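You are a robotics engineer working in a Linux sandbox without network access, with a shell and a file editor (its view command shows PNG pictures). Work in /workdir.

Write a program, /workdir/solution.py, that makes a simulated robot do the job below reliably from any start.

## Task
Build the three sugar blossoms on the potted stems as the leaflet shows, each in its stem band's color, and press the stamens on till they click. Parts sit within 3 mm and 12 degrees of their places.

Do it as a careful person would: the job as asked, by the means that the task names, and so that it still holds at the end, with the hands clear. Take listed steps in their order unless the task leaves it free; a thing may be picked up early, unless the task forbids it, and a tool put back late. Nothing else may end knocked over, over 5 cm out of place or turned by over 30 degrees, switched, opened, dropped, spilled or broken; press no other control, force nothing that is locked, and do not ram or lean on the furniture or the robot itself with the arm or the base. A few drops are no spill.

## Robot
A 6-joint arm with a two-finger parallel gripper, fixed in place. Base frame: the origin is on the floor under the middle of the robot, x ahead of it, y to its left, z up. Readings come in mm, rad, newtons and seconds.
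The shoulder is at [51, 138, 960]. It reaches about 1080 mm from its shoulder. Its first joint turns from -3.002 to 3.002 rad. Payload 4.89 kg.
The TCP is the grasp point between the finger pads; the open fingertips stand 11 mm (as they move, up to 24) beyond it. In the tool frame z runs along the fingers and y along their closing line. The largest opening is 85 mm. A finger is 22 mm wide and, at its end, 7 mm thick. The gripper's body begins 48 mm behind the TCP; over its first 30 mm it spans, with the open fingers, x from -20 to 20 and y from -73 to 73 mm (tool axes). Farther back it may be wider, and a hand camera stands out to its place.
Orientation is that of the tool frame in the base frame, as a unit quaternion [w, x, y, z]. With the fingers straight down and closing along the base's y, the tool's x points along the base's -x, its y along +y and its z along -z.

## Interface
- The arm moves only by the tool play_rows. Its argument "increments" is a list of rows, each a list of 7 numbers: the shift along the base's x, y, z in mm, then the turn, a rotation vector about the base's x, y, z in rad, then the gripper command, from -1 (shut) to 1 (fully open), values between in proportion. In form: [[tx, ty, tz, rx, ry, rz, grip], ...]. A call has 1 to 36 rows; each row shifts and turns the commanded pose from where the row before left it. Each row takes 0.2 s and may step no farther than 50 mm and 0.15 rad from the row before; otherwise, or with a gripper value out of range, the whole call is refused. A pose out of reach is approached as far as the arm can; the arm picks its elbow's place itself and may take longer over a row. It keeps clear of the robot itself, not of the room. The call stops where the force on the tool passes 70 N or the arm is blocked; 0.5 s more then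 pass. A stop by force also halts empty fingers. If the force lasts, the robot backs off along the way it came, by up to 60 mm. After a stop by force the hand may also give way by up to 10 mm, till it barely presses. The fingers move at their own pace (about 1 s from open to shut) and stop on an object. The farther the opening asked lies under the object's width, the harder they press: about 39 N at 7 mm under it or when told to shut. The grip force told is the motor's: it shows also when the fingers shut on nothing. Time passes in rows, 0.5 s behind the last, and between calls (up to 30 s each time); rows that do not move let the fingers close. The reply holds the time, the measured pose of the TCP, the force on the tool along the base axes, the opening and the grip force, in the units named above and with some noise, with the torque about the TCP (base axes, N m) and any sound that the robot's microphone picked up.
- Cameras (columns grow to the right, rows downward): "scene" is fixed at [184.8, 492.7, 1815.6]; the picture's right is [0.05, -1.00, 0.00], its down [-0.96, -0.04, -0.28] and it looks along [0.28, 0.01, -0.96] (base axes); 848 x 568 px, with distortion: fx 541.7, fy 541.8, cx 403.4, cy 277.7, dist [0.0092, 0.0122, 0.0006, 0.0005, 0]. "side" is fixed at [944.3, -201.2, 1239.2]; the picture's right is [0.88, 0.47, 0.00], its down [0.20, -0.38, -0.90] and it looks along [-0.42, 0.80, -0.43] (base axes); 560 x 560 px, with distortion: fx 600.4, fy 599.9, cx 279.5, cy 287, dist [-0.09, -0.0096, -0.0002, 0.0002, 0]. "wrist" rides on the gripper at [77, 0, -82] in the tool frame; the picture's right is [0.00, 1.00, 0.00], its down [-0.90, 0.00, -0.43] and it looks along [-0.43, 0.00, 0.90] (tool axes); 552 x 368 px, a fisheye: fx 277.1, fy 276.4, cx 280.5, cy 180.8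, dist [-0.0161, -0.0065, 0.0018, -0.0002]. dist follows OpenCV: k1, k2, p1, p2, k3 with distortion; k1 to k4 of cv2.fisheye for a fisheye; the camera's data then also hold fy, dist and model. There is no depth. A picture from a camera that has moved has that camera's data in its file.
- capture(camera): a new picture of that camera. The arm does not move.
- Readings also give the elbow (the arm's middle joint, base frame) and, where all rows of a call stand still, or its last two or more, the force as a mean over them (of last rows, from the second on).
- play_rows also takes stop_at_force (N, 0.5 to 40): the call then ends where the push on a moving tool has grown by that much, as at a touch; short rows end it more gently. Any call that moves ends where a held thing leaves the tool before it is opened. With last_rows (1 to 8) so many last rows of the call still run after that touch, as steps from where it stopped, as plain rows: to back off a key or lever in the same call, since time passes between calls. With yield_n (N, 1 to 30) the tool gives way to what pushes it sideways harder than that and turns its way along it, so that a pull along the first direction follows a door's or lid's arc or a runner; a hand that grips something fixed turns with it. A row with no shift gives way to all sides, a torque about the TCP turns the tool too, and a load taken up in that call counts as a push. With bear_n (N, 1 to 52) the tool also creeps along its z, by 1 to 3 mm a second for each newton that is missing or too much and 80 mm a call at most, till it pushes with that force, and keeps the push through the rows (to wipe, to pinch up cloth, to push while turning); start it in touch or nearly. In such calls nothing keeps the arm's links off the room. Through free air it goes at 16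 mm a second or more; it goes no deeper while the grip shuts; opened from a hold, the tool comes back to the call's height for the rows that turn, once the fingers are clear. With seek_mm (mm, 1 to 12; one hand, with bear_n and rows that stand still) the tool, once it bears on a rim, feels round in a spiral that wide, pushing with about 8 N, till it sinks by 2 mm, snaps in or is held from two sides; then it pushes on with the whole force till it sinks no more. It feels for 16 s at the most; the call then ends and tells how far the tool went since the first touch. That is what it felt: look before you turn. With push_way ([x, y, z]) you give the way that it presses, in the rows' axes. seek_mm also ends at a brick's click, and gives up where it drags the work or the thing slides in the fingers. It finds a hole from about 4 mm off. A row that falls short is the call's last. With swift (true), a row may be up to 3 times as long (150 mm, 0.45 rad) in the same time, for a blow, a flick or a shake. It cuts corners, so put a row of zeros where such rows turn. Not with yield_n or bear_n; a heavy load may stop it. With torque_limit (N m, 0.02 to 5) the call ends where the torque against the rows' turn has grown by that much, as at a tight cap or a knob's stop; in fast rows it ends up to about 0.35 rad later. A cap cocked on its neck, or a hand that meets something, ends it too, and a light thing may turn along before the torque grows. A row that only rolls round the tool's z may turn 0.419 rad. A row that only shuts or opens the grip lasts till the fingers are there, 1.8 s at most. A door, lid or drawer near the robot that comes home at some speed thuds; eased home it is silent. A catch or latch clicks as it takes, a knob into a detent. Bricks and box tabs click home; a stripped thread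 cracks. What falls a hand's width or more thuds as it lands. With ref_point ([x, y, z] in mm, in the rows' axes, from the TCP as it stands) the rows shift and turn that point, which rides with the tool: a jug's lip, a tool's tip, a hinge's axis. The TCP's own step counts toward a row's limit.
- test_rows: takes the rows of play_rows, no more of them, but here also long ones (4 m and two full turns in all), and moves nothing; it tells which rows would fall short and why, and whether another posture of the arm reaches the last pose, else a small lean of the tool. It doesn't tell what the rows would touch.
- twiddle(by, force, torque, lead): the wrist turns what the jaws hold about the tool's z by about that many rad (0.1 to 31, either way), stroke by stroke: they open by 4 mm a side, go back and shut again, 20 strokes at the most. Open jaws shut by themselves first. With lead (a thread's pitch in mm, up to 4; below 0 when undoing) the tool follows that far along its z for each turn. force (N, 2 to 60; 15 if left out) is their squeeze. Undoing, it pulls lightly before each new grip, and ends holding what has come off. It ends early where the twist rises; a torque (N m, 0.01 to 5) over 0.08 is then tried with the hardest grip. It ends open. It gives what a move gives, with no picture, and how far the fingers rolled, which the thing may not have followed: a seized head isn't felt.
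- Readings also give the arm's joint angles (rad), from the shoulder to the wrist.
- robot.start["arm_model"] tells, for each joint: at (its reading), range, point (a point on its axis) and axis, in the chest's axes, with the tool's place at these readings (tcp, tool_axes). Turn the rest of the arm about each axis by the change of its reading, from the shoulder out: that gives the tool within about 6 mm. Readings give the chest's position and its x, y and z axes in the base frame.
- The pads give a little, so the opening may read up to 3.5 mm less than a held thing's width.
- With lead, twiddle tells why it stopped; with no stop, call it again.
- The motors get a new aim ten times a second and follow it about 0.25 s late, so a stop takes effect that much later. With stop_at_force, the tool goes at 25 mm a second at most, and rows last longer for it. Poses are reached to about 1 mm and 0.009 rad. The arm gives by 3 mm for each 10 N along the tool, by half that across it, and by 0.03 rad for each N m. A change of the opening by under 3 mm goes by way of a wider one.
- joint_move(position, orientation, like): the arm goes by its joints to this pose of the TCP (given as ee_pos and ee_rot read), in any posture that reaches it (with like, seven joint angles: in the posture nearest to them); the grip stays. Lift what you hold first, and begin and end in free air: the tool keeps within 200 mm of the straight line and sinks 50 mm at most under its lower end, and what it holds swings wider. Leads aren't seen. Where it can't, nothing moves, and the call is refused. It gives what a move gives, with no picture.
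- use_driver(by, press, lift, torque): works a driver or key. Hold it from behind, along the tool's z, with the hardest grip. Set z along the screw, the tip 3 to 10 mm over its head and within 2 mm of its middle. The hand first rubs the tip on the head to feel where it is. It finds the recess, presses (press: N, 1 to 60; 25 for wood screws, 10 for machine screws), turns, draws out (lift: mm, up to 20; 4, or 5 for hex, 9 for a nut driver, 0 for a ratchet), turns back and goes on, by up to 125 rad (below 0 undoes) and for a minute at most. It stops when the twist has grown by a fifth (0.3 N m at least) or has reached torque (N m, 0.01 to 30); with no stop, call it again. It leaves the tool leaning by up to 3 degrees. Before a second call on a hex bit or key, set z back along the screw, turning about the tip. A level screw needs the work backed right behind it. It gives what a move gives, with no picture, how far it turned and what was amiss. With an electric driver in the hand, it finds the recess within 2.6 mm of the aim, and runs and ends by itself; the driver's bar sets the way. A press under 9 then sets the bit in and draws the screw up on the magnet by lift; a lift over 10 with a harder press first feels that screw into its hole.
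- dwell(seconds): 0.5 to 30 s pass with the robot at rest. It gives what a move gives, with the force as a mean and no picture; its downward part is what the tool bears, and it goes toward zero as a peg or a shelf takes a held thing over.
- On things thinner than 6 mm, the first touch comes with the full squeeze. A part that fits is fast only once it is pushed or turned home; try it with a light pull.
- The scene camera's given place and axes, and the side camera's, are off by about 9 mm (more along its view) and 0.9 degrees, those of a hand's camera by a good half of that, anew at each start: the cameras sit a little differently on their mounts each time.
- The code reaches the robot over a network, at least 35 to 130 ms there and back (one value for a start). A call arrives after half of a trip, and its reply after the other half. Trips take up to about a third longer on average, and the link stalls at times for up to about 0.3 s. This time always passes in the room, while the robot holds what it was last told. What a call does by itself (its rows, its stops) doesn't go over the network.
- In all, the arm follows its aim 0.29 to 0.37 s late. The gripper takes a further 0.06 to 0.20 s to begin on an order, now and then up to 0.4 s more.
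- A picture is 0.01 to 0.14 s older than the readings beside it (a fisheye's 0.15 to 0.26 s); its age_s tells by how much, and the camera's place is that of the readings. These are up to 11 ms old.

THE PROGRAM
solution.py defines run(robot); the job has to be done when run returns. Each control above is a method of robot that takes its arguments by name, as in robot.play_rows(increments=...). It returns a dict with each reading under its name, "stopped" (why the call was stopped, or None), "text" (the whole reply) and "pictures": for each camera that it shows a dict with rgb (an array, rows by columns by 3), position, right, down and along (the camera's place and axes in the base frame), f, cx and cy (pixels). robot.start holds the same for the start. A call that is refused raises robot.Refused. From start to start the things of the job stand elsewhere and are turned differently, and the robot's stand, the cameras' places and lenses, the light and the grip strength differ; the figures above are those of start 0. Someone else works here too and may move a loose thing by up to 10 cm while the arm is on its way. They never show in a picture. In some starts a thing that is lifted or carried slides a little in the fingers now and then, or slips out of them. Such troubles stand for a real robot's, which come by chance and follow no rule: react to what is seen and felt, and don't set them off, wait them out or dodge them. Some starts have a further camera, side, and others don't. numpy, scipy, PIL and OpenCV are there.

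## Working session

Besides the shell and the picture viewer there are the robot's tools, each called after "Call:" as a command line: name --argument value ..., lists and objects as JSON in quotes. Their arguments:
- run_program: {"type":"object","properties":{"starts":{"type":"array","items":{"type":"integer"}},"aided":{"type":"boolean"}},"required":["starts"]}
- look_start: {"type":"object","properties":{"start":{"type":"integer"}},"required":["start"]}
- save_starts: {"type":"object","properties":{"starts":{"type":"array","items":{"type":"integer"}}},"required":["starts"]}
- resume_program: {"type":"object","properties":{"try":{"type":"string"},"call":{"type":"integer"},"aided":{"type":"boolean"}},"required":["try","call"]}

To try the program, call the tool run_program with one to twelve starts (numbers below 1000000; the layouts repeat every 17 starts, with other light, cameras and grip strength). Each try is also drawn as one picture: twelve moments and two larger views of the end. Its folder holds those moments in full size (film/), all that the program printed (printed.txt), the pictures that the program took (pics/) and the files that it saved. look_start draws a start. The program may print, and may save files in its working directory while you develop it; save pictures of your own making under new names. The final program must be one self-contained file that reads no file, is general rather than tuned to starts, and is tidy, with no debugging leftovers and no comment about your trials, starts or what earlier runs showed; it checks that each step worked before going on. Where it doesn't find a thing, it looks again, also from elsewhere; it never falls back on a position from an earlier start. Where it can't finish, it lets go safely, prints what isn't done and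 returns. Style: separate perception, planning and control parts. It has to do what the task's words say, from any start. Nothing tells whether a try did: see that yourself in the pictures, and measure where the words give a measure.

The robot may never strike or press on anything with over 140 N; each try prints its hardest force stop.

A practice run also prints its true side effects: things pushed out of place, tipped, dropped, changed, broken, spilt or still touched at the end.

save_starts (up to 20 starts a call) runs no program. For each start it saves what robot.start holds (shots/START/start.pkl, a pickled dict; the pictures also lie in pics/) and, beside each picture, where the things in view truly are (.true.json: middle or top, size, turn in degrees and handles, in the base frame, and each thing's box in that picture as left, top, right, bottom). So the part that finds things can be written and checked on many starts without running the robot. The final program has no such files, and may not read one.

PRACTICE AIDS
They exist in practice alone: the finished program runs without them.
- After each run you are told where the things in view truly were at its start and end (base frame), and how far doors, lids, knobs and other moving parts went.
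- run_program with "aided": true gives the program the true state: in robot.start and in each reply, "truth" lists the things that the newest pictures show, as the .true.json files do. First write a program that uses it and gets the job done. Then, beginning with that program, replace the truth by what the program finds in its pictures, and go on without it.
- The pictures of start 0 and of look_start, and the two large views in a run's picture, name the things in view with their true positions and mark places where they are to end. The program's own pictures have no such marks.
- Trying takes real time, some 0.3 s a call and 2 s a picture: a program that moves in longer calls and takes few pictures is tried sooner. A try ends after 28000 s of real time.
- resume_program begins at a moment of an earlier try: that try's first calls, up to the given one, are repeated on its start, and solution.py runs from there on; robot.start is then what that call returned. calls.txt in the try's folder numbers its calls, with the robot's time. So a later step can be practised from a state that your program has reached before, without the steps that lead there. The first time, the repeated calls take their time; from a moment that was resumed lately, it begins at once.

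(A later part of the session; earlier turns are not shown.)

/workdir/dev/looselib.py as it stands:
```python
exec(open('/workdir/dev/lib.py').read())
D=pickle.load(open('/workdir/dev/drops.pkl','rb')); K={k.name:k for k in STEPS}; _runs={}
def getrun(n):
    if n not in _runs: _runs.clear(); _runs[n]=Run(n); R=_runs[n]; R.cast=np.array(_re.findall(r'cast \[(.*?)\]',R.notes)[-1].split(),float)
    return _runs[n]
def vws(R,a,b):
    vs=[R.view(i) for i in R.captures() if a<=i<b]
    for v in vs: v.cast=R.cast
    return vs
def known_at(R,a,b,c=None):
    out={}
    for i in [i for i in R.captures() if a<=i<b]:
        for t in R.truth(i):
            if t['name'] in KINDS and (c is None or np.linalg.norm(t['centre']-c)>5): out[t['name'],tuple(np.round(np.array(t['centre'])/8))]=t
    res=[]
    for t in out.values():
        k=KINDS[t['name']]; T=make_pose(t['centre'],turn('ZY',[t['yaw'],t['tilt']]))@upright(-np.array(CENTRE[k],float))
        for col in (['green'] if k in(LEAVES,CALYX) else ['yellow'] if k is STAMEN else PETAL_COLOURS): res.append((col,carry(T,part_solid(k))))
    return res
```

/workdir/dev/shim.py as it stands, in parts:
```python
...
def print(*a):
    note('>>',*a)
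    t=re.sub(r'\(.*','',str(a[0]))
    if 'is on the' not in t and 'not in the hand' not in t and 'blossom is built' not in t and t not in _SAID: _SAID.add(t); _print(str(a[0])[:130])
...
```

```bash
cd /workdir; cat src/30_plan.py
```

```text
# ======================================================================================
# Planning
# ======================================================================================

FINGERS_DOWN = np.diag([-1.0, 1.0, -1.0])
TRANSIT_HEIGHT = DESK_HEIGHT + 258      # hand and load pass over the finished blossoms
FULL_OPENING = 85.0
RELEASE_PLAY = 6.0
LINK_RADIUS = 60.0
LEAST_GAP = 6.0
DRAG_LENGTH, DRAG_PITCHES = 36.0, (0, -15, 15, -30, 30, -45, -60)


def tool_axes(yaw, pitch=0.0):
    """Fingers down, closing across the bearing yaw, with the camera behind them; pitch swings them forward."""
    return turn("ZY", [yaw, -pitch]) @ FINGERS_DOWN


def tool_yaw(tool):
    return bearing(tool[:3, 1]) - 90


def tool_pitch(tool):
    return np.degrees(np.arcsin(tool[:3, 2] @ heading(tool_yaw(tool))))


class Reach:
    """What the arm can reach in its present posture, from the joints' description."""

    def __init__(self, start):
        model, chest = start["arm_model"], np.array(start["chest position"], float)
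        points, across = np.array(model["point"], float), np.array(model["axis"][1], float)
        self.shoulder = chest + points[0]
        self.upper_arm, self.forearm = (np.linalg.norm(np.cross(points[a] - points[b], across)) for a, b in ((3, 0), (4, 3)))
        self.offset = (points[5] - points[0]) @ across
        tool_z = np.array(model["tool_axes"], float)[2]
        self.wrist = np.linalg.norm(np.cross(points[6] - points[5], tool_z))
        self.hand = (np.array(model["tcp"]) - points[5]) @ tool_z

    def wrist_joints(self, tool):
        """The first joint's angle, and the places of the three wrist joints relative to the shoulder."""
        last = tool[:3, 3] - self.hand * tool[:3, 2] - self.shoulder
        swing = bearing(last) - np.degrees(np.arcsin(min(self.offset / np.hypot(*last[:2]), 1)))
        across = heading(swing + 90)
        middle = last - self.wrist * unit(np.cross(tool[:3, 2], across))
        return swing, np.array([middle - self.offset * across, middle, last])

    def swing(self, tool):
        return self.wrist_joints(tool)[0]

    def spare(self, tool):
        """How much farther the arm could stretch."""
        return self.upper_arm + self.forearm - 6 - np.linalg.norm(self.wrist_joints(tool)[1][0])

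    def roll(self, tool):
        """The last joint's angle."""
        return bearing(np.cross(heading(self.swing(tool) + 90), tool[:3, 2]) @ tool[:3, :3])

    def allows(self, tool):
        sideways = abs(tool[:3, 2] @ heading(self.swing(tool) + 90))
        return self.spare(tool) > 0 and abs(self.roll(tool)) < 166 and sideways < 0.88

    def links(self, tool):
        """Points along the middle of wrist and forearm."""
        swing, joints = self.wrist_joints(tool)
        stretch = np.linalg.norm(joints[0])
        along = (stretch ** 2 + self.upper_arm ** 2 - self.forearm ** 2) / (2 * stretch)
        bend = np.sqrt(max(self.upper_arm ** 2 - along ** 2, 0))
        elbow = along * unit(joints[0]) + bend * np.cross(unit(joints[0]), heading(swing + 90))
        return self.shoulder + np.r_[np.linspace(elbow, joints[0], 7), np.linspace(joints[0], joints[1], 3), joints[2:]]

    def pulled_in(self, tool):
        """The pose, drawn toward the robot as far as it takes to reach it."""
        for _ in range(8):
            if self.spare(tool) > -0.3:
                break
            tool = shifted(tool, self.spare(tool) * heading(self.swing(tool)))
        return tool

    def path(self, start, end, step):
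        """Poses on the straight way, pulled into reach, turning so that the last joint keeps off its stops."""
        yaws = [self.swing(tool) + self.roll(tool) for tool in (start, end)]
        first, last = (make_pose(tool[:3, 3], turn("z", -yaw) @ tool[:3, :3]) for tool, yaw in zip((start, end), yaws))
        twist = twist_between(first, last)
        swing = np.radians(abs(yaws[1] - yaws[0])) + np.linalg.norm(twist[3:])
        count = int(max(np.linalg.norm(twist[:3]) / step, swing / 0.13)) + 1
        poses = []
        for share in np.arange(1, count + 1) / count:
            pose = twisted(first, share * twist)
            pose[:3, :3] = turn("z", yaws[0] + share * (yaws[1] - yaws[0])) @ pose[:3, :3]
            poses.append(self.pulled_in(pose))
        return poses


def at_height(pose, height):
    return shifted(pose, (height - pose[2, 3]) * UP)


def travel_height(tool):
    """A hand that leans far over has its wrist low, and has to go higher."""
    return TRANSIT_HEIGHT + 3 * max(130 - tilt_of(tool), 0)


def clearance(tool, boxes, points):
    """The least distance between boxes on the tool and points in the room, up to 30 mm."""
    local = carry(inverse(tool), points)
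    local = local[np.all((local > boxes[:, 0].min(axis=0) - 30) & (local < boxes[:, 1].max(axis=0) + 30), axis=1), None]
    outside = np.maximum(np.maximum(boxes[:, 0] - local, local - boxes[:, 1]), 0)
    return np.sqrt(np.min(np.sum(outside ** 2, axis=-1), initial=30 ** 2))


def width_of(kind):
    return kind.span[1] - kind.span[0]


def approach_opening(kind):
    return min(width_of(kind) + 12, FULL_OPENING)


def lift_off(kind):
    """How far a seated part has to rise to be clear of the spindle."""
    return SPINDLE - kind.seat + 2


def grip_on(kind, spin, flip, pitch, lean, depth):
    """The tool's pose in the part's frame, for one of the grips that its symmetry allows.

    pitch turns the hand about the line between the pads, lean tips that line.
    """
    depth += abs(np.sin(np.radians(lean))) * width_of(kind) / 2 + abs(np.sin(np.radians(pitch))) * min(depth / 2, 6)
    touch = make_pose((0, sum(kind.span) / 2, kind.level), turn("x", lean) @ tool_axes(flip, pitch))
    return upright((0, 0, 0), spin) @ touch @ make_pose((0, 0, depth - finger_reach(width_of(kind))))


def grip_styles(kind):
    """Ways to hold a part, as (cost, flip, pitch, lean, depth), the plainest first."""
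    pitches = [0] + [way * pitch for pitch in (6, 12, 18, 24, 30, 36) for way in (1, -1)]
    depths = [kind.depth] + [depth for depth in (6.0, 3.5) if depth < kind.depth]
    leans = (0, 7, -7, 14, -14) if kind is LEAVES else (0,)
    ease = 9 if kind in (SMALL_RING, STAMEN) else 13
    return sorted(((pitch / ease) ** 2 + (lean / 5) ** 2 + 0.7 * (kind.depth - depth), flip, pitch, lean, depth)
                  for flip, pitch, lean, depth in itertools.product((0, 180), pitches, leans, depths))


def pinches(part):
    """Ways to nip a part that lies anyhow, with the line between the pads level. The fingertips may touch down."""
    body = carry(part.pose, part_solid(part.kind, round(radius_of(part.kind) / 12, 1)))
    middle, floor = carry(part.pose, middle_of(part.kind)), body[:, 2].min()
    offsets, heights = np.array(list(itertools.product(np.arange(-12, 13, 2.4), np.arange(-2.5, middle[2] - floor + 8, 2)))).T
    for yaw, pitch in itertools.product(bearing(part.pose[:3, 2]) + np.arange(0, 360, 12), range(-60, 31, 10)):
        axes = tool_axes(yaw, pitch)
        x, y, z = ((body - middle) @ axes).T
        depths = (floor + heights + 11 * abs(axes[2, 0]) - middle[2] - offsets * axes[2, 0]) / axes[2, 2]
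        tips = np.c_[offsets, np.zeros(len(offsets)), depths]
        inside = np.minimum(11 - np.abs(x - tips[:, :1]), tips[:, 2:] - z)
        (low, high), (far_low, far_high) = ([way * np.where(inside > margin, way * y, -99).max(axis=1) for way in (-1, 1)]
                                            for margin in (2, -2))
        for index in np.flatnonzero((low < -2) & (high > 2) & (far_high - high + low - far_low < 1.5)):
            width = high[index] - low[index]
            touches = [(inside[index] > 2) & (np.abs(y - side[index]) < 0.8) for side in (low, high)]
            left, right = (np.c_[x, z][touch] for touch in touches)
            skew = cdist(left, right).min() / width + np.linalg.norm(left.mean(axis=0) - right.mean(axis=0)) / width / 2
            if width < FULL_OPENING - 8 and skew < 0.45:
                place = tips[index] + (0, (low[index] + high[index]) / 2, -finger_reach(width))
                overlap = min(inside[index, touch].max() for touch in touches)
                cost = (2 * skew + abs(axes[:, 1] @ part.pose[:3, 2]) + 0.3 * max(5 - overlap, 0)
                        + 0.35 * max(-heights[index], 0))
                yield Pinch(cost, make_pose(middle + axes @ place, axes), width)


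def box_corners(boxes):
    return boxes[:, list(itertools.product((0, 1), repeat=3)), range(3)].reshape(-1, 3)


LAY_PITCHES = np.arange(-84, 31, 6)
LAY_UPS = np.array([tool_axes(0, pitch)[2] for pitch in LAY_PITCHES]).T


def layings(kind, held, width):
    """For each of LAY_PITCHES: how badly a held part would land on the desk, and the TCP's height for that."""
    part, fingers, hand = (-np.min(points @ LAY_UPS, axis=0) for points in (
        carry(held, part_solid(kind)), box_corners(finger_boxes(width)), box_corners(HAND_BOXES)))
    heights = np.maximum.reduce([part + 0.5, fingers + 1.5, hand + LEAST_GAP + 1])
    tilts = np.degrees(np.arccos(np.clip(held[:3, 2] @ LAY_UPS, -1, 1)))
    toppling = 2 + 2 * np.tanh((tilts - kind.righting) / 14)
    return toppling + tilts / 50 + (heights - part) / 15 + (LAY_PITCHES / 100) ** 2, DESK_HEIGHT + heights


Pinch = namedtuple("Pinch", "cost tool width")
Placing = namedtuple("Placing", "cost spin rise")
Drag = namedtuple("Drag", "hover touch shift")


class Planner:
    """Chooses grips, the hand's pose on a stem and places to look from."""

    def __init__(self, scene, reach):
        self.scene, self.reach = scene, reach
        self.failed = []        # poses of the tool in which a grip or a move did not work

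    def failures_at(self, tool):
        """How often it went wrong in about this pose, or plumb above it."""
        return sum(np.linalg.norm(twist_between(other, tool) * [1, 1, 0, 40, 40, 40]) < 14 for other in self.failed)

    def round_stem(self, part, stem):
        """The obstacles, without that stem's own blossom."""
        points = self.scene.solid(but=part)
        local = carry(inverse(self.scene.collar(stem)), points)
        return points[(np.linalg.norm(local[:, :2], axis=1) > 39) | (local[:, 2] < -30)]

    def round_part(self, part):
        """The obstacles, with the desk under the part."""
        below = np.r_[part.pose[:2, 3], DESK_HEIGHT]
        desk = [grid(below - (size, size, 0), below + (size, size, 0), size / 10) for size in (70, 220)]
        return np.concatenate([self.scene.solid(but=part)] + desk)

    def gap(self, tool, opening, points):
        """How far hand and arm stay from the points; the fingers, whose place is known best, count 5 mm more."""
        links = cdist(self.reach.links(tool), points).min() - LINK_RADIUS
        return min(clearance(tool, finger_boxes(opening), points) + 5, clearance(tool, HAND_BOXES, points), links)

    def passage(self, tool, opening, points):
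        """The least gap on the way down to a pose."""
        gap = self.gap(tool, opening, points)
        points = points[np.linalg.norm(points[:, :2] - tool[:2, 3], axis=1) < 300]
        for height in np.arange(tool[2, 3] + 9, TRANSIT_HEIGHT, 9.0):
            points = points[points[:, 2] > height - 60]
            if gap < LEAST_GAP or not len(points):
                break
            gap = min(gap, self.gap(self.reach.pulled_in(at_height(tool, height)), opening, points))
        return gap

    def strain(self, tool, opening, closed, lift, points, berth=0):
        """What it costs to come down to a pose, the last lift mm plumb; infinite where the arm can't.

        berth is the further distance to keep from tall things.
        """
        if not (self.reach.allows(tool) and self.reach.allows(shifted(tool, lift * UP))):
            return np.inf
        gap = self.gap(tool, closed, points)
        if gap >= LEAST_GAP:
            gap = min(gap, self.passage(tool, opening, points))
        if gap >= LEAST_GAP and berth:
            gap = min(gap, self.passage(tool, opening, points[points[:, 2] > DESK_HEIGHT + 48]) - berth)
        outward = abs(wrap(tool_yaw(tool) - bearing(tool[:3, 3] - self.reach.shoulder)))
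        stretch = max(25 - self.reach.spare(shifted(tool, lift * UP)), 0)
        cost = (outward / 70) ** 2 + (max(16 - gap, 0) / 5) ** 2 + (stretch / 20) ** 2 + 30 * self.failures_at(tool)
        return cost if gap >= LEAST_GAP else np.inf

    def placing(self, part, stem, held, points):
        """The cheapest way to put a held part on its stem: its spin, and from how high it slides down by itself."""
        kind, width = part.kind, width_of(part.kind)
        best = Placing(np.inf, 0, 0)
        for rise, spin in itertools.product(np.arange(0, max(lift_off(kind) - 9, 1), 13), np.arange(0, 359, kind.period)):
            if rise / 2.5 < best.cost:
                tool = self.scene.seat(kind, stem) @ upright(rise * UP, spin) @ inverse(held)
                cost = rise / 2.5 + self.strain(tool, width + RELEASE_PLAY, width, lift_off(kind) + 8 - rise, points)
                best = min(best, Placing(cost, spin, rise))
        return best

    def choose_grip(self, part, stem):
        """The tool's pose in the part's frame that suits both the pick and the stem, or None."""
        kind, seated = part.kind, part.stand is self.scene.pot
        here = self.round_stem(part, stem) if seated else self.round_part(part)
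        there, lift = self.round_stem(part, stem), lift_off(kind) + 4 if seated else 22
        berth = 0 if part.stand else 3
        pose = part.pose if part.stand else shifted(part.pose, 1.5 * UP)        # fingertips may brush what it lies on
        best = np.inf, None
        for cost, *style in grip_styles(kind):
            if cost >= best[0]:
                break
            cost += self.placing(part, stem, inverse(grip_on(kind, 0, *style)), there).cost
            for spin in np.arange(0, 359, kind.period) if cost < best[0] else ():
                grip = grip_on(kind, spin, *style)
                total = cost + self.strain(pose @ grip, approach_opening(kind), width_of(kind), lift, here, berth)
                if total < best[0]:
                    best = total, grip
        note("grip cost", best[0])
        return best[1]

    def choose_placing(self, part, stem, held):
        """As placing, and high enough for the fingers to open clear of the parts below; None if there is no way."""
        placing = self.placing(part, stem, held, self.round_stem(part, stem))
        if np.isinf(placing.cost):
            return None
        tool = self.scene.seat(part.kind, stem) @ upright((0, 0, 0), placing.spin) @ inverse(held)
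        boxes = np.r_[finger_boxes(width_of(part.kind) + RELEASE_PLAY), finger_boxes(width_of(part.kind))]
        points = self.scene.solid(but=part)
        rise = next((rise for rise in np.arange(0.8, 8) if clearance(shifted(tool, rise * UP), boxes, points) > 1.2), 8)
        return placing._replace(rise=max(placing.rise, rise))

    def round_workplace(self, part=None, bare=None):
        """The obstacles with the desk, and whatever may stand on it away from the boards, except round a bare place."""
        frame = self.scene.workplace()
        desk = grid((-700, DESK_EDGE - 80, 0), (700, 500, 0), 25)
        unknown = (desk[:, 1] > CLUTTER) | ((np.abs(desk[:, 0]) > 480) & (desk[:, 1] > DESK_EDGE))
        if bare is not None:
            unknown &= np.linalg.norm(carry(frame, desk)[:, :2] - bare[:2], axis=1) > 130
        return np.r_[self.scene.solid(but=part), carry(frame, np.r_[desk, desk[unknown] + 50 * UP, desk[unknown] + 100 * UP])]

    def choose_pinch(self, part):
        """The pinch by which a part can best be set upright, and the opening to come down with; or None."""
        points, body = self.round_workplace(part, part.pose[:3, 3]), carry(part.pose, part_solid(part.kind))
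        options = [pinch._replace(cost=pinch.cost + layings(part.kind, inverse(pinch.tool) @ part.pose, pinch.width)[0].min())
                   for pinch in pinches(part)]
        best = np.inf, None
        for pinch in sorted(options, key=lambda pinch: pinch.cost):
            if pinch.cost >= best[0]:
                break
            x, y, z = carry(inverse(pinch.tool), (body + np.linspace(0, -30, 7)[:, None, None] * UP).reshape(-1, 3)).T
            passed = (np.abs(x) < 13) & (z < finger_reach(pinch.width) + 2)
            opening = min(2 * np.abs(y[passed]).max() + 9, FULL_OPENING)
            total = pinch.cost + 0.1 * self.strain(shifted(pinch.tool, 3.5 * UP), opening, pinch.width, 22, points, 3)
            if total < best[0]:
                best = total, (pinch, opening)
        note("pinch cost", best[0], len(options))
        return best[1]

    def way_out(self, part):
        """The shift that brings a loose part into the open, and the direction away from what is nearest to it."""
        body, things = carry(part.pose, part_solid(part.kind)), self.scene.solid(but=part)
        edge = carry(self.scene.workplace(), grid((-700, DESK_EDGE + 40, 0), (700, DESK_EDGE + 40, 0), 10))
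        heights = things[:, 2] - body[:, 2].min()
        walls = np.r_[things[(heights > 2.5) & (heights < 60)], edge] * (1, 1, 0)
        shift = max((DRAG_LENGTH * heading(angle) for angle in range(0, 360, 15)),
                    key=lambda shift: sum(cdist(body * (1, 1, 0) + share * shift, walls).min() for share in (0.25, 0.5, 1)))
        offsets = body.mean(axis=0) * (1, 1, 0) - walls
        return shift, unit(offsets[np.argmin(np.linalg.norm(offsets, axis=1))])

    def choose_drag(self, part):
        """How the shut fingertips can come in along their length, bear on a part and draw it into the open; or None."""
        body, middle = carry(part.pose, part_solid(part.kind)), carry(part.pose, middle_of(part.kind))
        points, (shift, away) = self.round_workplace(part, middle), self.way_out(part)
        best = np.inf, None
        for lead, pitch, yaw in itertools.product((0, 4, 8, 11, 18), DRAG_PITCHES, bearing(away) + np.arange(0, 360, 15)):
            cost, spot, axes = lead / 2 + (pitch / 25) ** 2, middle + lead * away, tool_axes(yaw, pitch)
            under = body[np.linalg.norm(body[:, :2] - spot[:2], axis=1) < 4]
            if cost >= best[0] or not len(under):
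                continue
            touch = make_pose(under[np.argmax(under[:, 2])] - axes @ (11 * np.sign(pitch), 0, finger_reach(0)), axes)
            way = [shifted(touch, 3 * UP - back * axes[:, 2]) for back in (0, 12, 24, 36, 48)]
            way += [shifted(way[0], share * shift) for share in (0.3, 0.6, 1)]
            if all(self.reach.allows(tool) and self.gap(tool, 0, points) >= LEAST_GAP for tool in way):
                cost += self.strain(way[4], 0, 0, 22, points, 3) + self.strain(way[-1], 0, 0, 22, points)
                if cost < best[0]:
                    best = cost, Drag(way[4], touch, shift)
        note("drag cost", best[0], shift)
        return best[1]

    def choose_laying(self, part, held, width):
        """The tool's pose for standing a held part on the bare desk between the boards, or None."""
        spots = carry(self.scene.workplace(), grid((-120, -50, 0), (120, 40, 0), 30))
        taken = np.vstack([self.scene.solid(but=part)] + [tool[:3, 3] for tool in self.failed])
        room = cdist(spots[:, :2], taken[:, :2]).min(axis=1)
        points = self.round_workplace(part)
        best = np.inf, None
        for cost, height, pitch in sorted(zip(*layings(part.kind, held, width), LAY_PITCHES)):
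            for index, yaw in itertools.product(np.argsort(-room)[:6], range(0, 360, 15)):
                crowding = max(75 - room[index], 0) / 40
                if cost + crowding < best[0]:
                    axes = tool_axes(yaw, pitch)
                    tool = at_height(make_pose(spots[index] - axes @ carry(held, middle_of(part.kind)), axes), height)
                    total = cost + crowding + 0.05 * self.strain(tool, width + 12, width, 22, points, 10)
                    if total < best[0]:
                        best = total, tool
        note("laying cost", best[0])
        return best[1]

    def viewpoint(self, camera, targets, yaw, side, pitches):
        """A pose of the tool, high enough to travel, whose camera sees the targets from side mm across its bearing."""
        best = -np.inf, None
        middle, points = targets.mean(axis=0), self.scene.solid()
        for rank, (pitch, ahead, across) in enumerate(itertools.product(pitches, (10, -15, 35, -50), (side, 1.35 * side))):
            place = middle + ahead * heading(yaw) + across * heading(yaw + 90)
            tool = self.reach.pulled_in(make_pose((*place[:2], TRANSIT_HEIGHT), tool_axes(yaw, pitch)))
            if abs(self.reach.roll(tool)) > 160:
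                tool = self.reach.pulled_in(make_pose(tool[:3, 3], turn("z", -np.sign(self.reach.roll(tool)) * 20) @ tool[:3, :3]))
            worth = (10 * camera.sees(carry(inverse(tool), targets)).mean() - 0.04 * rank
                     - np.linalg.norm(tool[:2, 3] - place[:2]) / 40)
            if worth > best[0]:
                worth -= 10 * max(18 - self.gap(tool, FULL_OPENING, points), 0)
            if worth > best[0]:
                best = worth, tool
        return best[1]

    def close_up(self, target, yaw):
        """A pose of the tool low over a target, or None where there is no room for that."""
        points = self.round_workplace()
        for rise, pitch in itertools.product((65, 95, 130, 170), (0, 12, 24, 36)):
            tool = make_pose(target + rise * UP - (rise - 45) * np.radians(pitch) * heading(yaw), tool_axes(yaw, pitch))
            if self.reach.allows(tool) and not self.failures_at(tool) and self.passage(tool, FULL_OPENING, points) > 20:
                return tool
        return None

    def overview(self, mount, target, yaw, pitch, distance):
        """A pose of the tool, high enough to travel, whose camera faces the target."""
        camera = make_pose(axes=tool_axes(yaw, pitch)) @ mount
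        back = max(distance, (TRANSIT_HEIGHT + camera[2, 3] - target[2]) / max(-camera[2, 2], 0.3))
        return self.reach.pulled_in(make_pose(target - back * camera[:3, 2] - camera[:3, 3], tool_axes(yaw, pitch)))
```

```bash
cd /workdir; cat src/40_arm.py; cat dev/build.py; sed -n 120,132p runs/019_start1/calls.txt | cut -c1-200; ls dev
```

```text
# ======================================================================================
# Control
# ======================================================================================

FAST, SLOW, CREEP = 36.0, 8.0, 2.5      # mm a row


class Setback(Exception):
    """A step did not work; the job looks again and repeats it."""


class Hindered(Setback):
    """A move that should have been free was not."""


class Unfinished(Exception):
    """The job cannot go on."""


def row_twists(aim, poses):
    """Steps through the poses, short enough for a row each and rounded as the robot takes them."""
    for pose in poses:
        whole = twist_between(aim, pose)
        for left in range(int(max(np.linalg.norm(whole[:3]) / 48, np.linalg.norm(whole[3:]) / 0.145)) + 1, 0, -1):
            twist = twist_between(aim, pose) / left
            twist = np.r_[twist[:3].round(1), twist[3:].round(4)]
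            aim = twisted(aim, twist)
            yield twist


class Arm:
    """Moves the tool to poses, and keeps track of the pose that was last commanded."""

    def __init__(self, robot):
        self.robot, self.reading = robot, robot.start
        self.reach = Reach(robot.start)
        self.bias = np.zeros(3)         # of the reported position, against the hand camera's
        self.aim = self.reported
        self.grip = float(np.clip(2 * self.opening / FULL_OPENING - 1, -1, 1))
        self.clicks = 0

    @property
    def reported(self):
        w, x, y, z = self.reading["ee_rot"]
        return make_pose(self.reading["ee_pos"], Rotation.from_quat([x, y, z, w]).as_matrix())

    @property
    def pose(self):
        return shifted(self.reported, -self.bias)

    @property
    def goal(self):
        return shifted(self.aim, -self.bias)

    @property
    def opening(self):
        return self.reading["grip_width"]

    @property
    def squeezes(self):
        return self.reading["gripper_force"] > 3 and self.opening > 2

    @property
    def force(self):
        mean = re.search(r"mean force: \[(.*?)\]", self.reading["text"])
        return np.array(mean.group(1).split(",") if mean else self.reading["wrist_force"], float)

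    def play(self, poses, rest=0, **options):
        """Runs through the poses, then rests for some rows. Returns why it stopped early, or None."""
        twists = list(row_twists(self.aim, [shifted(pose, self.bias) for pose in poses])) + [np.zeros(6)] * rest
        for first in range(0, len(twists), 36):
            block = twists[first:first + 36]
            self.reading = self.robot.play_rows(increments=[[*map(float, twist), self.grip] for twist in block], **options)
            self.clicks += bool(re.search("snap|click", str(self.reading.get("heard"))))
            self.aim = functools.reduce(twisted, block, self.aim)
            if self.reading["stopped"] or np.linalg.norm(self.aim[:3, 3] - self.reported[:3, 3]) > 12:
                self.aim = self.reported
                return self.reading["stopped"] or "it fell short"
        return None

    def move(self, tool, step=FAST, rest=0, **options):
        return self.play(self.reach.path(self.goal, tool, step), rest, **options)

    def shift(self, shift, step=SLOW, rest=0, **options):
        return self.move(shifted(self.goal, shift), step, rest, **options)

    def follow(self, poses, rest=0, **options):
        """A move through free air."""
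        stopped = self.play(poses, rest, **options)
        if stopped or np.linalg.norm(self.force) > 8:
            raise Hindered(f"a move was hindered ({stopped or 'the hand bears on something'})")

    def go(self, tool, step=FAST, rest=0, **options):
        self.follow(self.reach.path(self.goal, tool, step), rest, **options)

    def rise(self, height=TRANSIT_HEIGHT):
        if self.goal[2, 3] < height - 4:
            self.go(at_height(self.goal, height))

    def travel(self, tool, rest=0):
        """Goes up, across and down."""
        height = max(travel_height(self.goal), travel_height(tool))
        self.rise(height)
        poses = self.reach.path(self.goal, at_height(tool, max(height, tool[2, 3])), FAST)
        if tool[2, 3] < height:
            poses += 2 * poses[-1:] + self.reach.path(at_height(tool, height), tool, FAST * 0.7)
        self.follow(poses, rest)

    def feel_down(self, tool):
        """As travel, but comes down slowly and stops at a touch."""
        self.travel(at_height(tool, max(travel_height(tool), tool[2, 3])))
        self.go(tool, SLOW, rest=2, stop_at_force=5)

    def align(self, tool, tolerance=0.55, tries=5):
        """Corrects the command till the measured position is on the pose; the arm moves in steps of about 1 mm."""
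        for _ in range(tries):
            error = tool[:3, 3] - self.pose[:3, 3]
            off = np.abs(error) > (tolerance, tolerance, 0.9)
            if not off.any():
                break
            self.shift(0.8 * error * off)

    def ask_opening(self, opening):
        self.grip = float(np.clip(2 * opening / FULL_OPENING - 1, -1, 1))

    def set_opening(self, opening):
        self.ask_opening(opening)
        self.play([], rest=3)


class Camera:
    """The hand camera: takes views and knows how it sits on the tool."""

    def __init__(self, robot, arm):
        self.robot, self.arm = robot, arm
        self.sample = View(robot.start["pictures"]["wrist"])
        self.given_mount = make_pose((76.9, 0.06, -81.6), turn("ZX", [90, -25.485]))
        self.correction = np.eye(4)
        self.cast = np.zeros(2)
        self.biases = []

    @property
    def mount(self):
        return self.given_mount @ self.correction

    def adopt(self, correction, views):
        self.correction = correction
        for view in views:
            view.pose = view.given_pose @ correction

    def balance(self, cast, views):
        self.cast = cast
        for view in views:
            view.cast, view.cache = cast, {}

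    def take(self, load=NO_FACES):
        """A view from where the hand rests; load holds the faces of what it carries, in the tool's frame."""
        view = View(self.robot.capture(camera="wrist")["pictures"]["wrist"])
        view.tool = view.given_pose @ inverse(self.given_mount)
        view.opening, view.cast = self.arm.opening, self.cast
        view.obstacles = carry(view.tool, np.r_[finger_faces(view.opening), load])
        self.biases.append(self.arm.reported[:3, 3] - view.tool[:3, 3])
        self.arm.bias = np.mean(self.biases, axis=0)
        view.pose = shifted(view.tool, (self.arm.pose[:3, 3] - view.tool[:3, 3]) / 2) @ self.mount
        return view

    def on_tool(self, view=None, load=NO_FACES):
        """A view in the tool's frame."""
        opening = view.opening if view else self.arm.opening
        return (view or self.sample).placed(self.mount, np.r_[finger_faces(opening), load])

import glob,sys,re,ast
src=''.join(open(f).read() for f in sorted(glob.glob('/workdir/src/*.py')))
if 'final' in sys.argv:
    lines=src.split('\n'); drop=set()
    for n in ast.walk(ast.parse(src)):
        if isinstance(n,ast.Expr) and isinstance(n.value,ast.Call) and getattr(n.value.func,'id','')=='note': drop|=set(range(n.lineno-1,n.end_lineno))
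    src='\n'.join(l for i,l in enumerate(lines) if i not in drop)
else: src+=open('/workdir/dev/shim.py').read()+''.join(open('/workdir/dev/%s.py'%a).read() for a in sys.argv[1:])
ast.parse(src); open('/workdir/solution.py','w').write(src); print(len(src.split('\n')),'lines')
120 215.2 s play_rows
121 215.3 s capture
122 220.2 s play_rows
123 222.5 s play_rows
124 225.2 s play_rows
125 233.1 s play_rows
126 235.8 s play_rows
127 237.4 s play_rows
128 241.1 s play_rows
129 242.4 s play_rows
130 244.3 s play_rows
131 248.0 s play_rows
132 248.1 s capture
base.py
build.py
calib.py
calls.py
cam.py
drops.pkl
dropscene.py
dropset.py
ed.py
events.py
final_err.py
heldlog.py
kin.py
lib.py
loose0.pkl
loose1.pkl
looselib.py
m1.png
m2.png
m3.png
meas.py
mont.py
planeval.py
rect.py
shapefit.py
shapes.pkl
shim.py
spins.py
story.py
x0.npy
x4.npy
x6.npy
x_drag.py
x_drops.py
x_inject.py
x_moved.py
```

```bash
cd /workdir; cat > solution.py <<'EOF'
import numpy as np
def run(robot):
    def near(r,p):
        t=r.get('truth') or []
        return t
    r=robot.start; p=np.array(r['ee_pos'])
    def show(tag):
        c=robot.capture(camera='wrist'); 
        T=c.get('truth'); 
        if isinstance(T,dict): T=T.get('things',T)
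        L=[t for t in T if 'middle' in t and np.linalg.norm(np.array(t['middle'])-p)<70 and t['middle'][2]<790]
        print(tag,c['ee_pos'],[(t.get('name'),t['middle']) for t in L])
    show('before')
    r=robot.play_rows(increments=[[0,0,0,0,0,0,-1]]*4,bear_n=4,push_way=[0,0,-1]); print(r['text'][:400])
    r=robot.play_rows(increments=[[2.5,-0.7,0,0,0,0,-1]]*14,bear_n=4,push_way=[0,0,-1]); print(r['text'][:400])
    r=robot.play_rows(increments=[[0,0,8,0,0,0,-1]]*3)
    show('after')
EOF
```

```text
(no output)
```

Call:
resume_program --try "019_start1" --call 127 --aided true

```text
start 1: the program crashed; ended at 238 s after 1 calls; force stops 0; side effects: spray leaves is still touched; picture: runs/020_start1/film.png
truly, at the start (base frame, mm): potted stems middle [480.0, 554.0, 851.0], turned 34.0 degrees; leaf pair middle [651.0, 367.0, 778.0], turned -55.0 degrees; calyx middle [570.0, 338.0, 781.0], turned -55.0 degrees; large petal ring middle [283.0, 701.0, 782.0], turned -47.0 degrees; small petal ring middle [281.0, 577.0, 782.0], turned -47.0 degrees; leaf pair middle [702.0, 293.0, 778.0], turned -55.0 degrees; calyx middle [596.0, 301.0, 781.0], turned -55.0 degrees; large petal ring middle [344.0, 635.0, 782.0], turned -47.0 degrees; small petal ring middle [159.0, 710.0, 782.0], turned -47.0 degrees; leaf pair middle [754.0, 219.0, 778.0], turned -55.0 degrees; calyx middle [622.0, 264.0, 781.0], turned -55.0 degrees; large petal ring middle [222.0, 768.0, 782.0], turned -47.0 degrees; small petal ring middle [220.0, 643.0, 782.0], turned -47.0 degrees; stamen middle [646.0, 226.0, 784.0], turned 125.0 degrees; stamen middle [672.0, 189.0, 784.0], turned 125.0 degrees; stamen middle [698.0, 153.0, 784.0], turned 125.0 degrees
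truly, at the end (base frame, mm): potted stems middle [479.0, 554.0, 851.0], turned 34.0 degrees; leaf pair middle [545.0, 592.0, 898.0], turned 34.0 degrees; calyx middle [570.0, 338.0, 781.0], turned -55.0 degrees; large petal ring middle [283.0, 701.0, 782.0], turned -47.0 degrees; small petal ring middle [281.0, 577.0, 782.0], turned -47.0 degrees; leaf pair middle [419.0, 508.0, 888.0], turned 33.0 degrees; calyx middle [596.0, 301.0, 781.0], turned -55.0 degrees; large petal ring middle [344.0, 635.0, 782.0], turned -47.0 degrees; small petal ring middle [159.0, 710.0, 782.0], turned -47.0 degrees; leaf pair middle [776.0, 197.0, 762.0], turned 154.0 degrees; calyx middle [622.0, 264.0, 781.0], turned -55.0 degrees; large petal ring middle [222.0, 768.0, 782.0], turned -47.0 degrees; small petal ring middle [220.0, 643.0, 782.0], turned -47.0 degrees; stamen middle [646.0, 226.0, 784.0], turned 125.0 degrees; stamen middle [672.0, 189.0, 784.0], turned 125.0 degrees; stamen middle [698.0, 153.0, 784.0], turned 125.0 degrees
Traceback (most recent call last):
  File "solution.py", line 13, in run
    show('before')
    ~~~~^^^^^^^^^^
  File "solution.py", line 12, in show
    print(tag,c['ee_pos'],[(t.get('name'),t['middle']) for t in L])
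              ~^^^^^^^^^^
KeyError: 'ee_pos'
```

```bash
cd /workdir; cat > solution.py <<'EOF'
import numpy as np
def run(robot):
    r=robot.play_rows(increments=[[0,0,0,0,0,0,-1]]*4,bear_n=4,push_way=[0,0,-1]); print(r['text'][:330])
    r=robot.play_rows(increments=[[2.5,-0.7,0,0,0,0,-1]]*14,bear_n=4,push_way=[0,0,-1]); print(r['text'][:330])
    r=robot.play_rows(increments=[[0,0,8,0,0,0,-1]]*3)
EOF
```

```text
(no output)
```

Call:
resume_program --try "019_start1" --call 127

```text
start 1: the program ran to its end; ended at 244 s after 3 calls; force stops 0; side effects: none; picture: runs/021_start1/film.png
truly, at the start (base frame, mm): potted stems middle [480.0, 554.0, 851.0], turned 34.0 degrees; leaf pair middle [651.0, 367.0, 778.0], turned -55.0 degrees; calyx middle [570.0, 338.0, 781.0], turned -55.0 degrees; large petal ring middle [283.0, 701.0, 782.0], turned -47.0 degrees; small petal ring middle [281.0, 577.0, 782.0], turned -47.0 degrees; leaf pair middle [702.0, 293.0, 778.0], turned -55.0 degrees; calyx middle [596.0, 301.0, 781.0], turned -55.0 degrees; large petal ring middle [344.0, 635.0, 782.0], turned -47.0 degrees; small petal ring middle [159.0, 710.0, 782.0], turned -47.0 degrees; leaf pair middle [754.0, 219.0, 778.0], turned -55.0 degrees; calyx middle [622.0, 264.0, 781.0], turned -55.0 degrees; large petal ring middle [222.0, 768.0, 782.0], turned -47.0 degrees; small petal ring middle [220.0, 643.0, 782.0], turned -47.0 degrees; stamen middle [646.0, 226.0, 784.0], turned 125.0 degrees; stamen middle [672.0, 189.0, 784.0], turned 125.0 degrees; stamen middle [698.0, 153.0, 784.0], turned 125.0 degrees
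truly, at the end (base frame, mm): potted stems middle [479.0, 554.0, 851.0], turned 34.0 degrees; leaf pair middle [545.0, 592.0, 898.0], turned 34.0 degrees; calyx middle [570.0, 338.0, 781.0], turned -55.0 degrees; large petal ring middle [283.0, 701.0, 782.0], turned -47.0 degrees; small petal ring middle [281.0, 577.0, 782.0], turned -47.0 degrees; leaf pair middle [419.0, 508.0, 888.0], turned 33.0 degrees; calyx middle [596.0, 301.0, 781.0], turned -55.0 degrees; large petal ring middle [344.0, 635.0, 782.0], turned -47.0 degrees; small petal ring middle [159.0, 710.0, 782.0], turned -47.0 degrees; leaf pair middle [801.0, 190.0, 758.0], turned 151.0 degrees; calyx middle [622.0, 264.0, 781.0], turned -55.0 degrees; large petal ring middle [222.0, 768.0, 782.0], turned -47.0 degrees; small petal ring middle [220.0, 643.0, 782.0], turned -47.0 degrees; stamen middle [646.0, 226.0, 784.0], turned 125.0 degrees; stamen middle [672.0, 189.0, 784.0], turned 125.0 degrees; stamen middle [698.0, 153.0, 784.0], turned 125.0 degrees
time_s: 238.9
ee_pos: [774.1, 199.3, 788.9]
ee_rot: [0.0, -0.115, 0.993, 0.001]
wrist_force: [-1.5, -0.7, 3.8]
mean force: [-0.82, -0.15, 3.45]
moment: [0.0, 0.04, 0.0]
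grip_width: 0.2
gripper_force: 33.3
joint angles: [0.089, 0.808, 0.0, 1.368, 2.176, 1.569, -0.14]
elbow: [363.8, 34.8, 1253.3]
joints allow a turn about the tool
time_s: 242.4
ee_pos: [809.1, 190.0, 787.0]
ee_rot: [-0.001, -0.115, 0.993, 0.002]
wrist_force: [-0.3, 0.4, 0.5]
moment: [0.0, -0.01, -0.01]
grip_width: 0.2
gripper_force: 34.4
joint angles: [0.073, 0.876, 0.0, 1.239, 2.114, 1.569, -0.157]
elbow: [385.1, 29.2, 1228.3]
joints allow a turn about the tool's z of: [3.142, -2.793]
ch
```

```bash
cd /workdir; cat dev/planeval.py; cat dev/dropscene.py; sed -n 1,400p runs/019_start10/notes.txt | grep -nE ">>|INJECT|pick |lay |loose|spot" | sed -n 1,200p | cut -c1-200 | tail -90
```

```text
exec(open('/workdir/dev/lib.py').read())
costs=[]
def note(*a): costs.append(a[1])
def play(sc,R,order=(0,2,1)):
    P=Planner(sc,R); out=[]; rng=np.random.default_rng(1)
    for kind in STEPS:
        for stem in order:
            c=[p for p in sc.parts if p.kind is kind and p.stand is not sc.pot]; part=c[rng.integers(len(c))]
            g=P.choose_grip(part,stem)
            if g is None: out.append('%s%d:NONE'%(kind.name[:2],stem)); part.put(sc.pot,sc.seat(kind,stem)); continue
            pitch=np.degrees(np.arcsin(np.clip(-g[2,0],-1,1)))
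            part.local=None; _,sp,rise=P.choose_placing(part,stem,inverse(g)); lean=np.degrees(np.arcsin(g[2,1]))
            part.put(sc.pot,sc.seat(kind,stem)@upright((0,0,0),sp))
            if abs(pitch)>1 or costs[-1]>3 or rise>3: out.append('%s%d:p%.0f c%.0f'%(kind.name[:2],stem,pitch,costs[-1])+(' r%.0f'%rise if rise>1 else '')+(' l%.0f'%lean if abs(lean)>1 else ''))
    return out
def leaflet(sc,back=110):
    y=yaw_of(sc.boards[0].pose); T=upright(sc.pot.pose[:3,3]+back*heading(y+90),y)@make_pose(axes=turn('x',60))
    sc.leaflet=carry(T,grid((-210,0,0),(210,300,0),10))
if __name__=='__main__':
  for i in range(17):
    sc,R=true_scene(i); leaflet(sc); t=time.time(); o=play(sc,R); print(i,'%.0fs'%(time.time()-t),' | '.join(o))
exec(open('/workdir/dev/looselib.py').read())
exec(open('/workdir/dev/planeval.py').read().split('def leaflet')[1].join(['def leaflet','']).split('if __name__')[0])
F={r[0]:r for i in (0,1) for r in pickle.load(open('/tmp/loose%d.pkl'%i,'rb'))}
last={}
def note(*a): last[a[0]]=a[1:]
def scene_for(d):
    R=getrun(d['run']); sc,Re=true_scene(int(d['run'].split('start')[1])); leaflet(sc)
    T=[t for i in R.captures() if d['n0']<=i<d['n2'] for t in R.truth(i) if t['name'] in KINDS]
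    keep=[]
    for p in sc.parts:   # parts still on their pins or on the pot
        if any(KINDS[t['name']] is p.kind and np.linalg.norm(t['centre']-carry(p.pose,CENTRE[p.kind]))<6 for t in T): keep.append(p)
        elif STEPS.index(p.kind)>STEPS.index(K[d['kind']]): keep.append(p)
    for k in STEPS[:STEPS.index(K[d['kind']])]:
        for st in range(3): keep.append(Part(k,'green',sc.pot,inverse(sc.pot.pose)@sc.seat(k,st)))
    sc.parts=keep; return sc,Re
1:0 t0 spot 0.78 [511.5  605.39 750.  ]
14:24 t45 pick green leaf pair True yaw -240.32 pitch 0.00 rel 0.00 74.00 85.00
34:52 t90 >> The green leaf pair is on the purple stem.
36:52 t90 pick green leaf pair True yaw -240.28 pitch 0.00 rel 0.00 74.00 85.00
42:62 t107 INJECT green leaf pair 0 20
44:66 t114 >> Trying again: the green leaf pair is not in the hand.
57:89 t170 loose green leaf pair cover 0.60 edge 0.57 [693.53 403.29 761.73] 0.41 [(0, 0.75), (0, 0.73), (0, 0.72), (170, 0.57), (170, 0.56)]
66:117 t253 loose green leaf pair cover 0.69 edge 0.57 [692.8  404.73 761.77] 0.22 [(0, 0.78), (0, 0.76), (0, 0.75), (0, 0.73), (170, 0.58)]
69:117 t253 pick green leaf pair True yaw -246.36 pitch 0.07 rel 0.00 74.00 85.00
86:146 t308 >> The green leaf pair is on the white stem.
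88:146 t308 pick green leaf pair True yaw -60.31 pitch 0.00 rel 0.00 74.00 85.00
107:175 t353 >> The green leaf pair is on the pink stem.
109:175 t353 pick green calyx True yaw 83.76 pitch 0.00 rel 0.00 26.30 38.30
115:186 t370 INJECT green calyx 0 11
117:190 t375 >> Trying again: the green calyx is not in the hand.
127:213 t427 loose green calyx cover 0.75 edge 0.41 [520.21 551.94 758.32] 53.20 [(50, 0.63), (50, 0.61), (50, 0.6), (100, 0.41), (70, 0.4)]
140:241 t506 loose green calyx cover 0.58 edge 0.35 [518.98 545.9  758.15] 60.58 [(60, 0.52), (60, 0.51), (60, 0.5), (60, 0.49), (130, 0.4)]
143:241 t506 pick green calyx True yaw -222.18 pitch 23.90 rel 36.00 26.30 38.30
153:268 t553 >> Trying again: the green calyx met the spindle's tip.
162:282 t573 >> Trying again: the green calyx is not in the hand.
182:306 t617 loose green calyx cover -0.27 edge 0.07 [476.5  659.18 766.76] 88.57 [(90, -0.01), (100, -0.03), (100, -0.06), (120, -0.07), (90, -0.07)]
183:318 t645 loose green calyx cover 0.16 edge 0.10 [456.2  620.23 847.41] 114.66 [(110, 0.15), (120, 0.13), (120, 0.12), (70, 0.12), (90, 0.12)]
184:330 t666 loose green calyx cover 0.44 edge 0.06 [477.48 594.12 914.76] 119.39 [(120, 0.12), (110, 0.12), (160, 0.11), (30, 0.11), (60, 0.11)]
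185:342 t692 loose green calyx cover 0.21 edge 0.05 [487.52 569.63 872.26] 93.26 [(90, 0.11), (120, 0.1), (100, 0.1), (160, 0.09), (90, 0.09)]
211:360 t726 loose green calyx cover 0.17 edge 0.09 [453.94 566.53 927.2 ] 132.48 [(130, 0.14), (140, 0.13), (130, 0.13), (40, 0.11), (130, 0.11)]
231:379 t762 loose green calyx cover 0.41 edge 0.06 [482.29 605.2  913.03] 103.22 [(100, 0.13), (120, 0.12), (160, 0.12), (150, 0.12), (40, 0.12)]
232:391 t782 loose green calyx cover 0.17 edge 0.09 [529.78 593.63 909.82] 72.27 [(70, 0.15), (70, 0.14), (80, 0.13), (140, 0.12), (170, 0.11)]
233:403 t805 loose green calyx cover 0.12 edge 0.03 [560.86 592.85 883.57] 129.77 [(130, 0.07), (70, 0.06), (50, 0.06), (110, 0.05), (130, 0.05)]
234:415 t839 loose green calyx cover -0.34 edge 0.02 [421.05 619.86 741.84] 83.35 [(80, -0.08), (70, -0.09), (130, -0.09), (120, -0.09), (140, -0.09)]
243:427 t865 loose green calyx cover -0.33 edge 0.00 [ 469.63 1055.07  787.91] 44.93 [(50, -0.1), (40, -0.1), (90, -0.1), (110, -0.1), (70, -0.1)]
244:431 t872 loose green calyx cover -0.32 edge 0.05 [478.93 998.76 787.81] 139.08 [(140, -0.04), (130, -0.05), (50, -0.05), (40, -0.05), (140, -0.05)]
253:440 t890 loose green calyx cover -0.09 edge 0.02 [ 595.6  1157.7   788.61] 36.13 [(130, -0.01), (140, -0.01), (40, -0.01), (100, -0.01), (80, -0.01)]
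254:440 t890 loose green calyx cover -0.13 edge 0.07 [ 576.6  1036.65  752.65] 52.84 [(50, 0.03), (120, 0.02), (50, 0.01), (140, 0.01), (60, 0.01)]
255:440 t890 loose green calyx cover -0.18 edge 0.05 [ 587.16 1059.91  735.21] 132.57 [(130, 0.0), (130, -0.01), (110, -0.02), (130, -0.02), (70, -0.02)]
256:440 t890 loose green calyx cover -0.21 edge 0.04 [ 596.42 1102.61  760.44] 47.88 [(50, -0.03), (140, -0.03), (120, -0.04), (100, -0.04), (80, -0.04)]
291:456 t925 loose green calyx cover -0.34 edge 0.03 [1026.51  631.43  788.83] 37.48 [(40, -0.07), (50, -0.08), (150, -0.08), (140, -0.08), (60, -0.08)]
292:456 t925 loose green calyx cover -0.26 edge 0.02 [1014.74  684.23  755.73] 40.51 [(40, -0.06), (130, -0.07), (50, -0.07), (90, -0.07), (140, -0.07)]
298:475 t965 loose green calyx cover 0.98 edge 0.04 [509.35 647.05 814.67] 172.06 [(150, 0.07), (140, 0.07), (170, 0.07), (160, 0.07), (120, 0.06)]
299:487 t993 loose green calyx cover 0.84 edge 0.09 [513.66 631.42 769.  ] 166.01 [(170, 0.18), (130, 0.14), (140, 0.14), (60, 0.14), (20, 0.13)]
300:499 t1022 loose green calyx cover 0.97 edge 0.06 [511.49 628.37 794.4 ] 118.45 [(120, 0.12), (150, 0.12), (150, 0.11), (140, 0.11), (50, 0.1)]
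301:507 t1044 loose green calyx cover 0.28 edge 0.04 [542.18 652.53 776.95] 21.52 [(20, 0.09), (120, 0.08), (30, 0.08), (30, 0.07), (120, 0.07)]
302:507 t1044 >> Left for now: the green calyx was not found.
304:507 t1044 pick green calyx True yaw 83.67 pitch 0.00 rel 0.00 26.30 38.30
309:517 t1060 INJECT green calyx 2 8
310:522 t1067 >> Trying again: the green calyx is not in the hand.
321:545 t1124 loose green calyx cover 0.63 edge 0.44 [566.24 403.16 764.27] 179.56 [(180, 0.63), (180, 0.62), (180, 0.61), (0, 0.42), (0, 0.41)]
329:573 t1208 loose green calyx cover 0.49 edge 0.24 [539.04 399.71 759.  ] 64.37 [(60, 0.39), (60, 0.38), (60, 0.37), (60, 0.36), (120, 0.25)]
332:573 t1208 pick green calyx True yaw 8.70 pitch -27.15 rel 36.00 26.30 38.30
349:602 t1266 >> The green calyx is on the white stem.
351:602 t1266 pick green calyx True yaw 11.83 pitch 0.00 rel 0.00 26.30 38.30
357:611 t1282 INJECT green calyx 1 8
358:616 t1290 >> Trying again: the green calyx is not in the hand.
367:639 t1346 loose green calyx cover 0.76 edge 0.43 [614.61 367.38 780.67] 0.67 [(0, 0.66), (0, 0.65), (0, 0.64), (180, 0.47), (180, 0.45)]
369:639 t1346 pick green calyx True yaw 16.81 pitch -0.58 rel 0.00 26.30 38.30
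386:667 t1396 >> The green calyx is on the pink stem.
```

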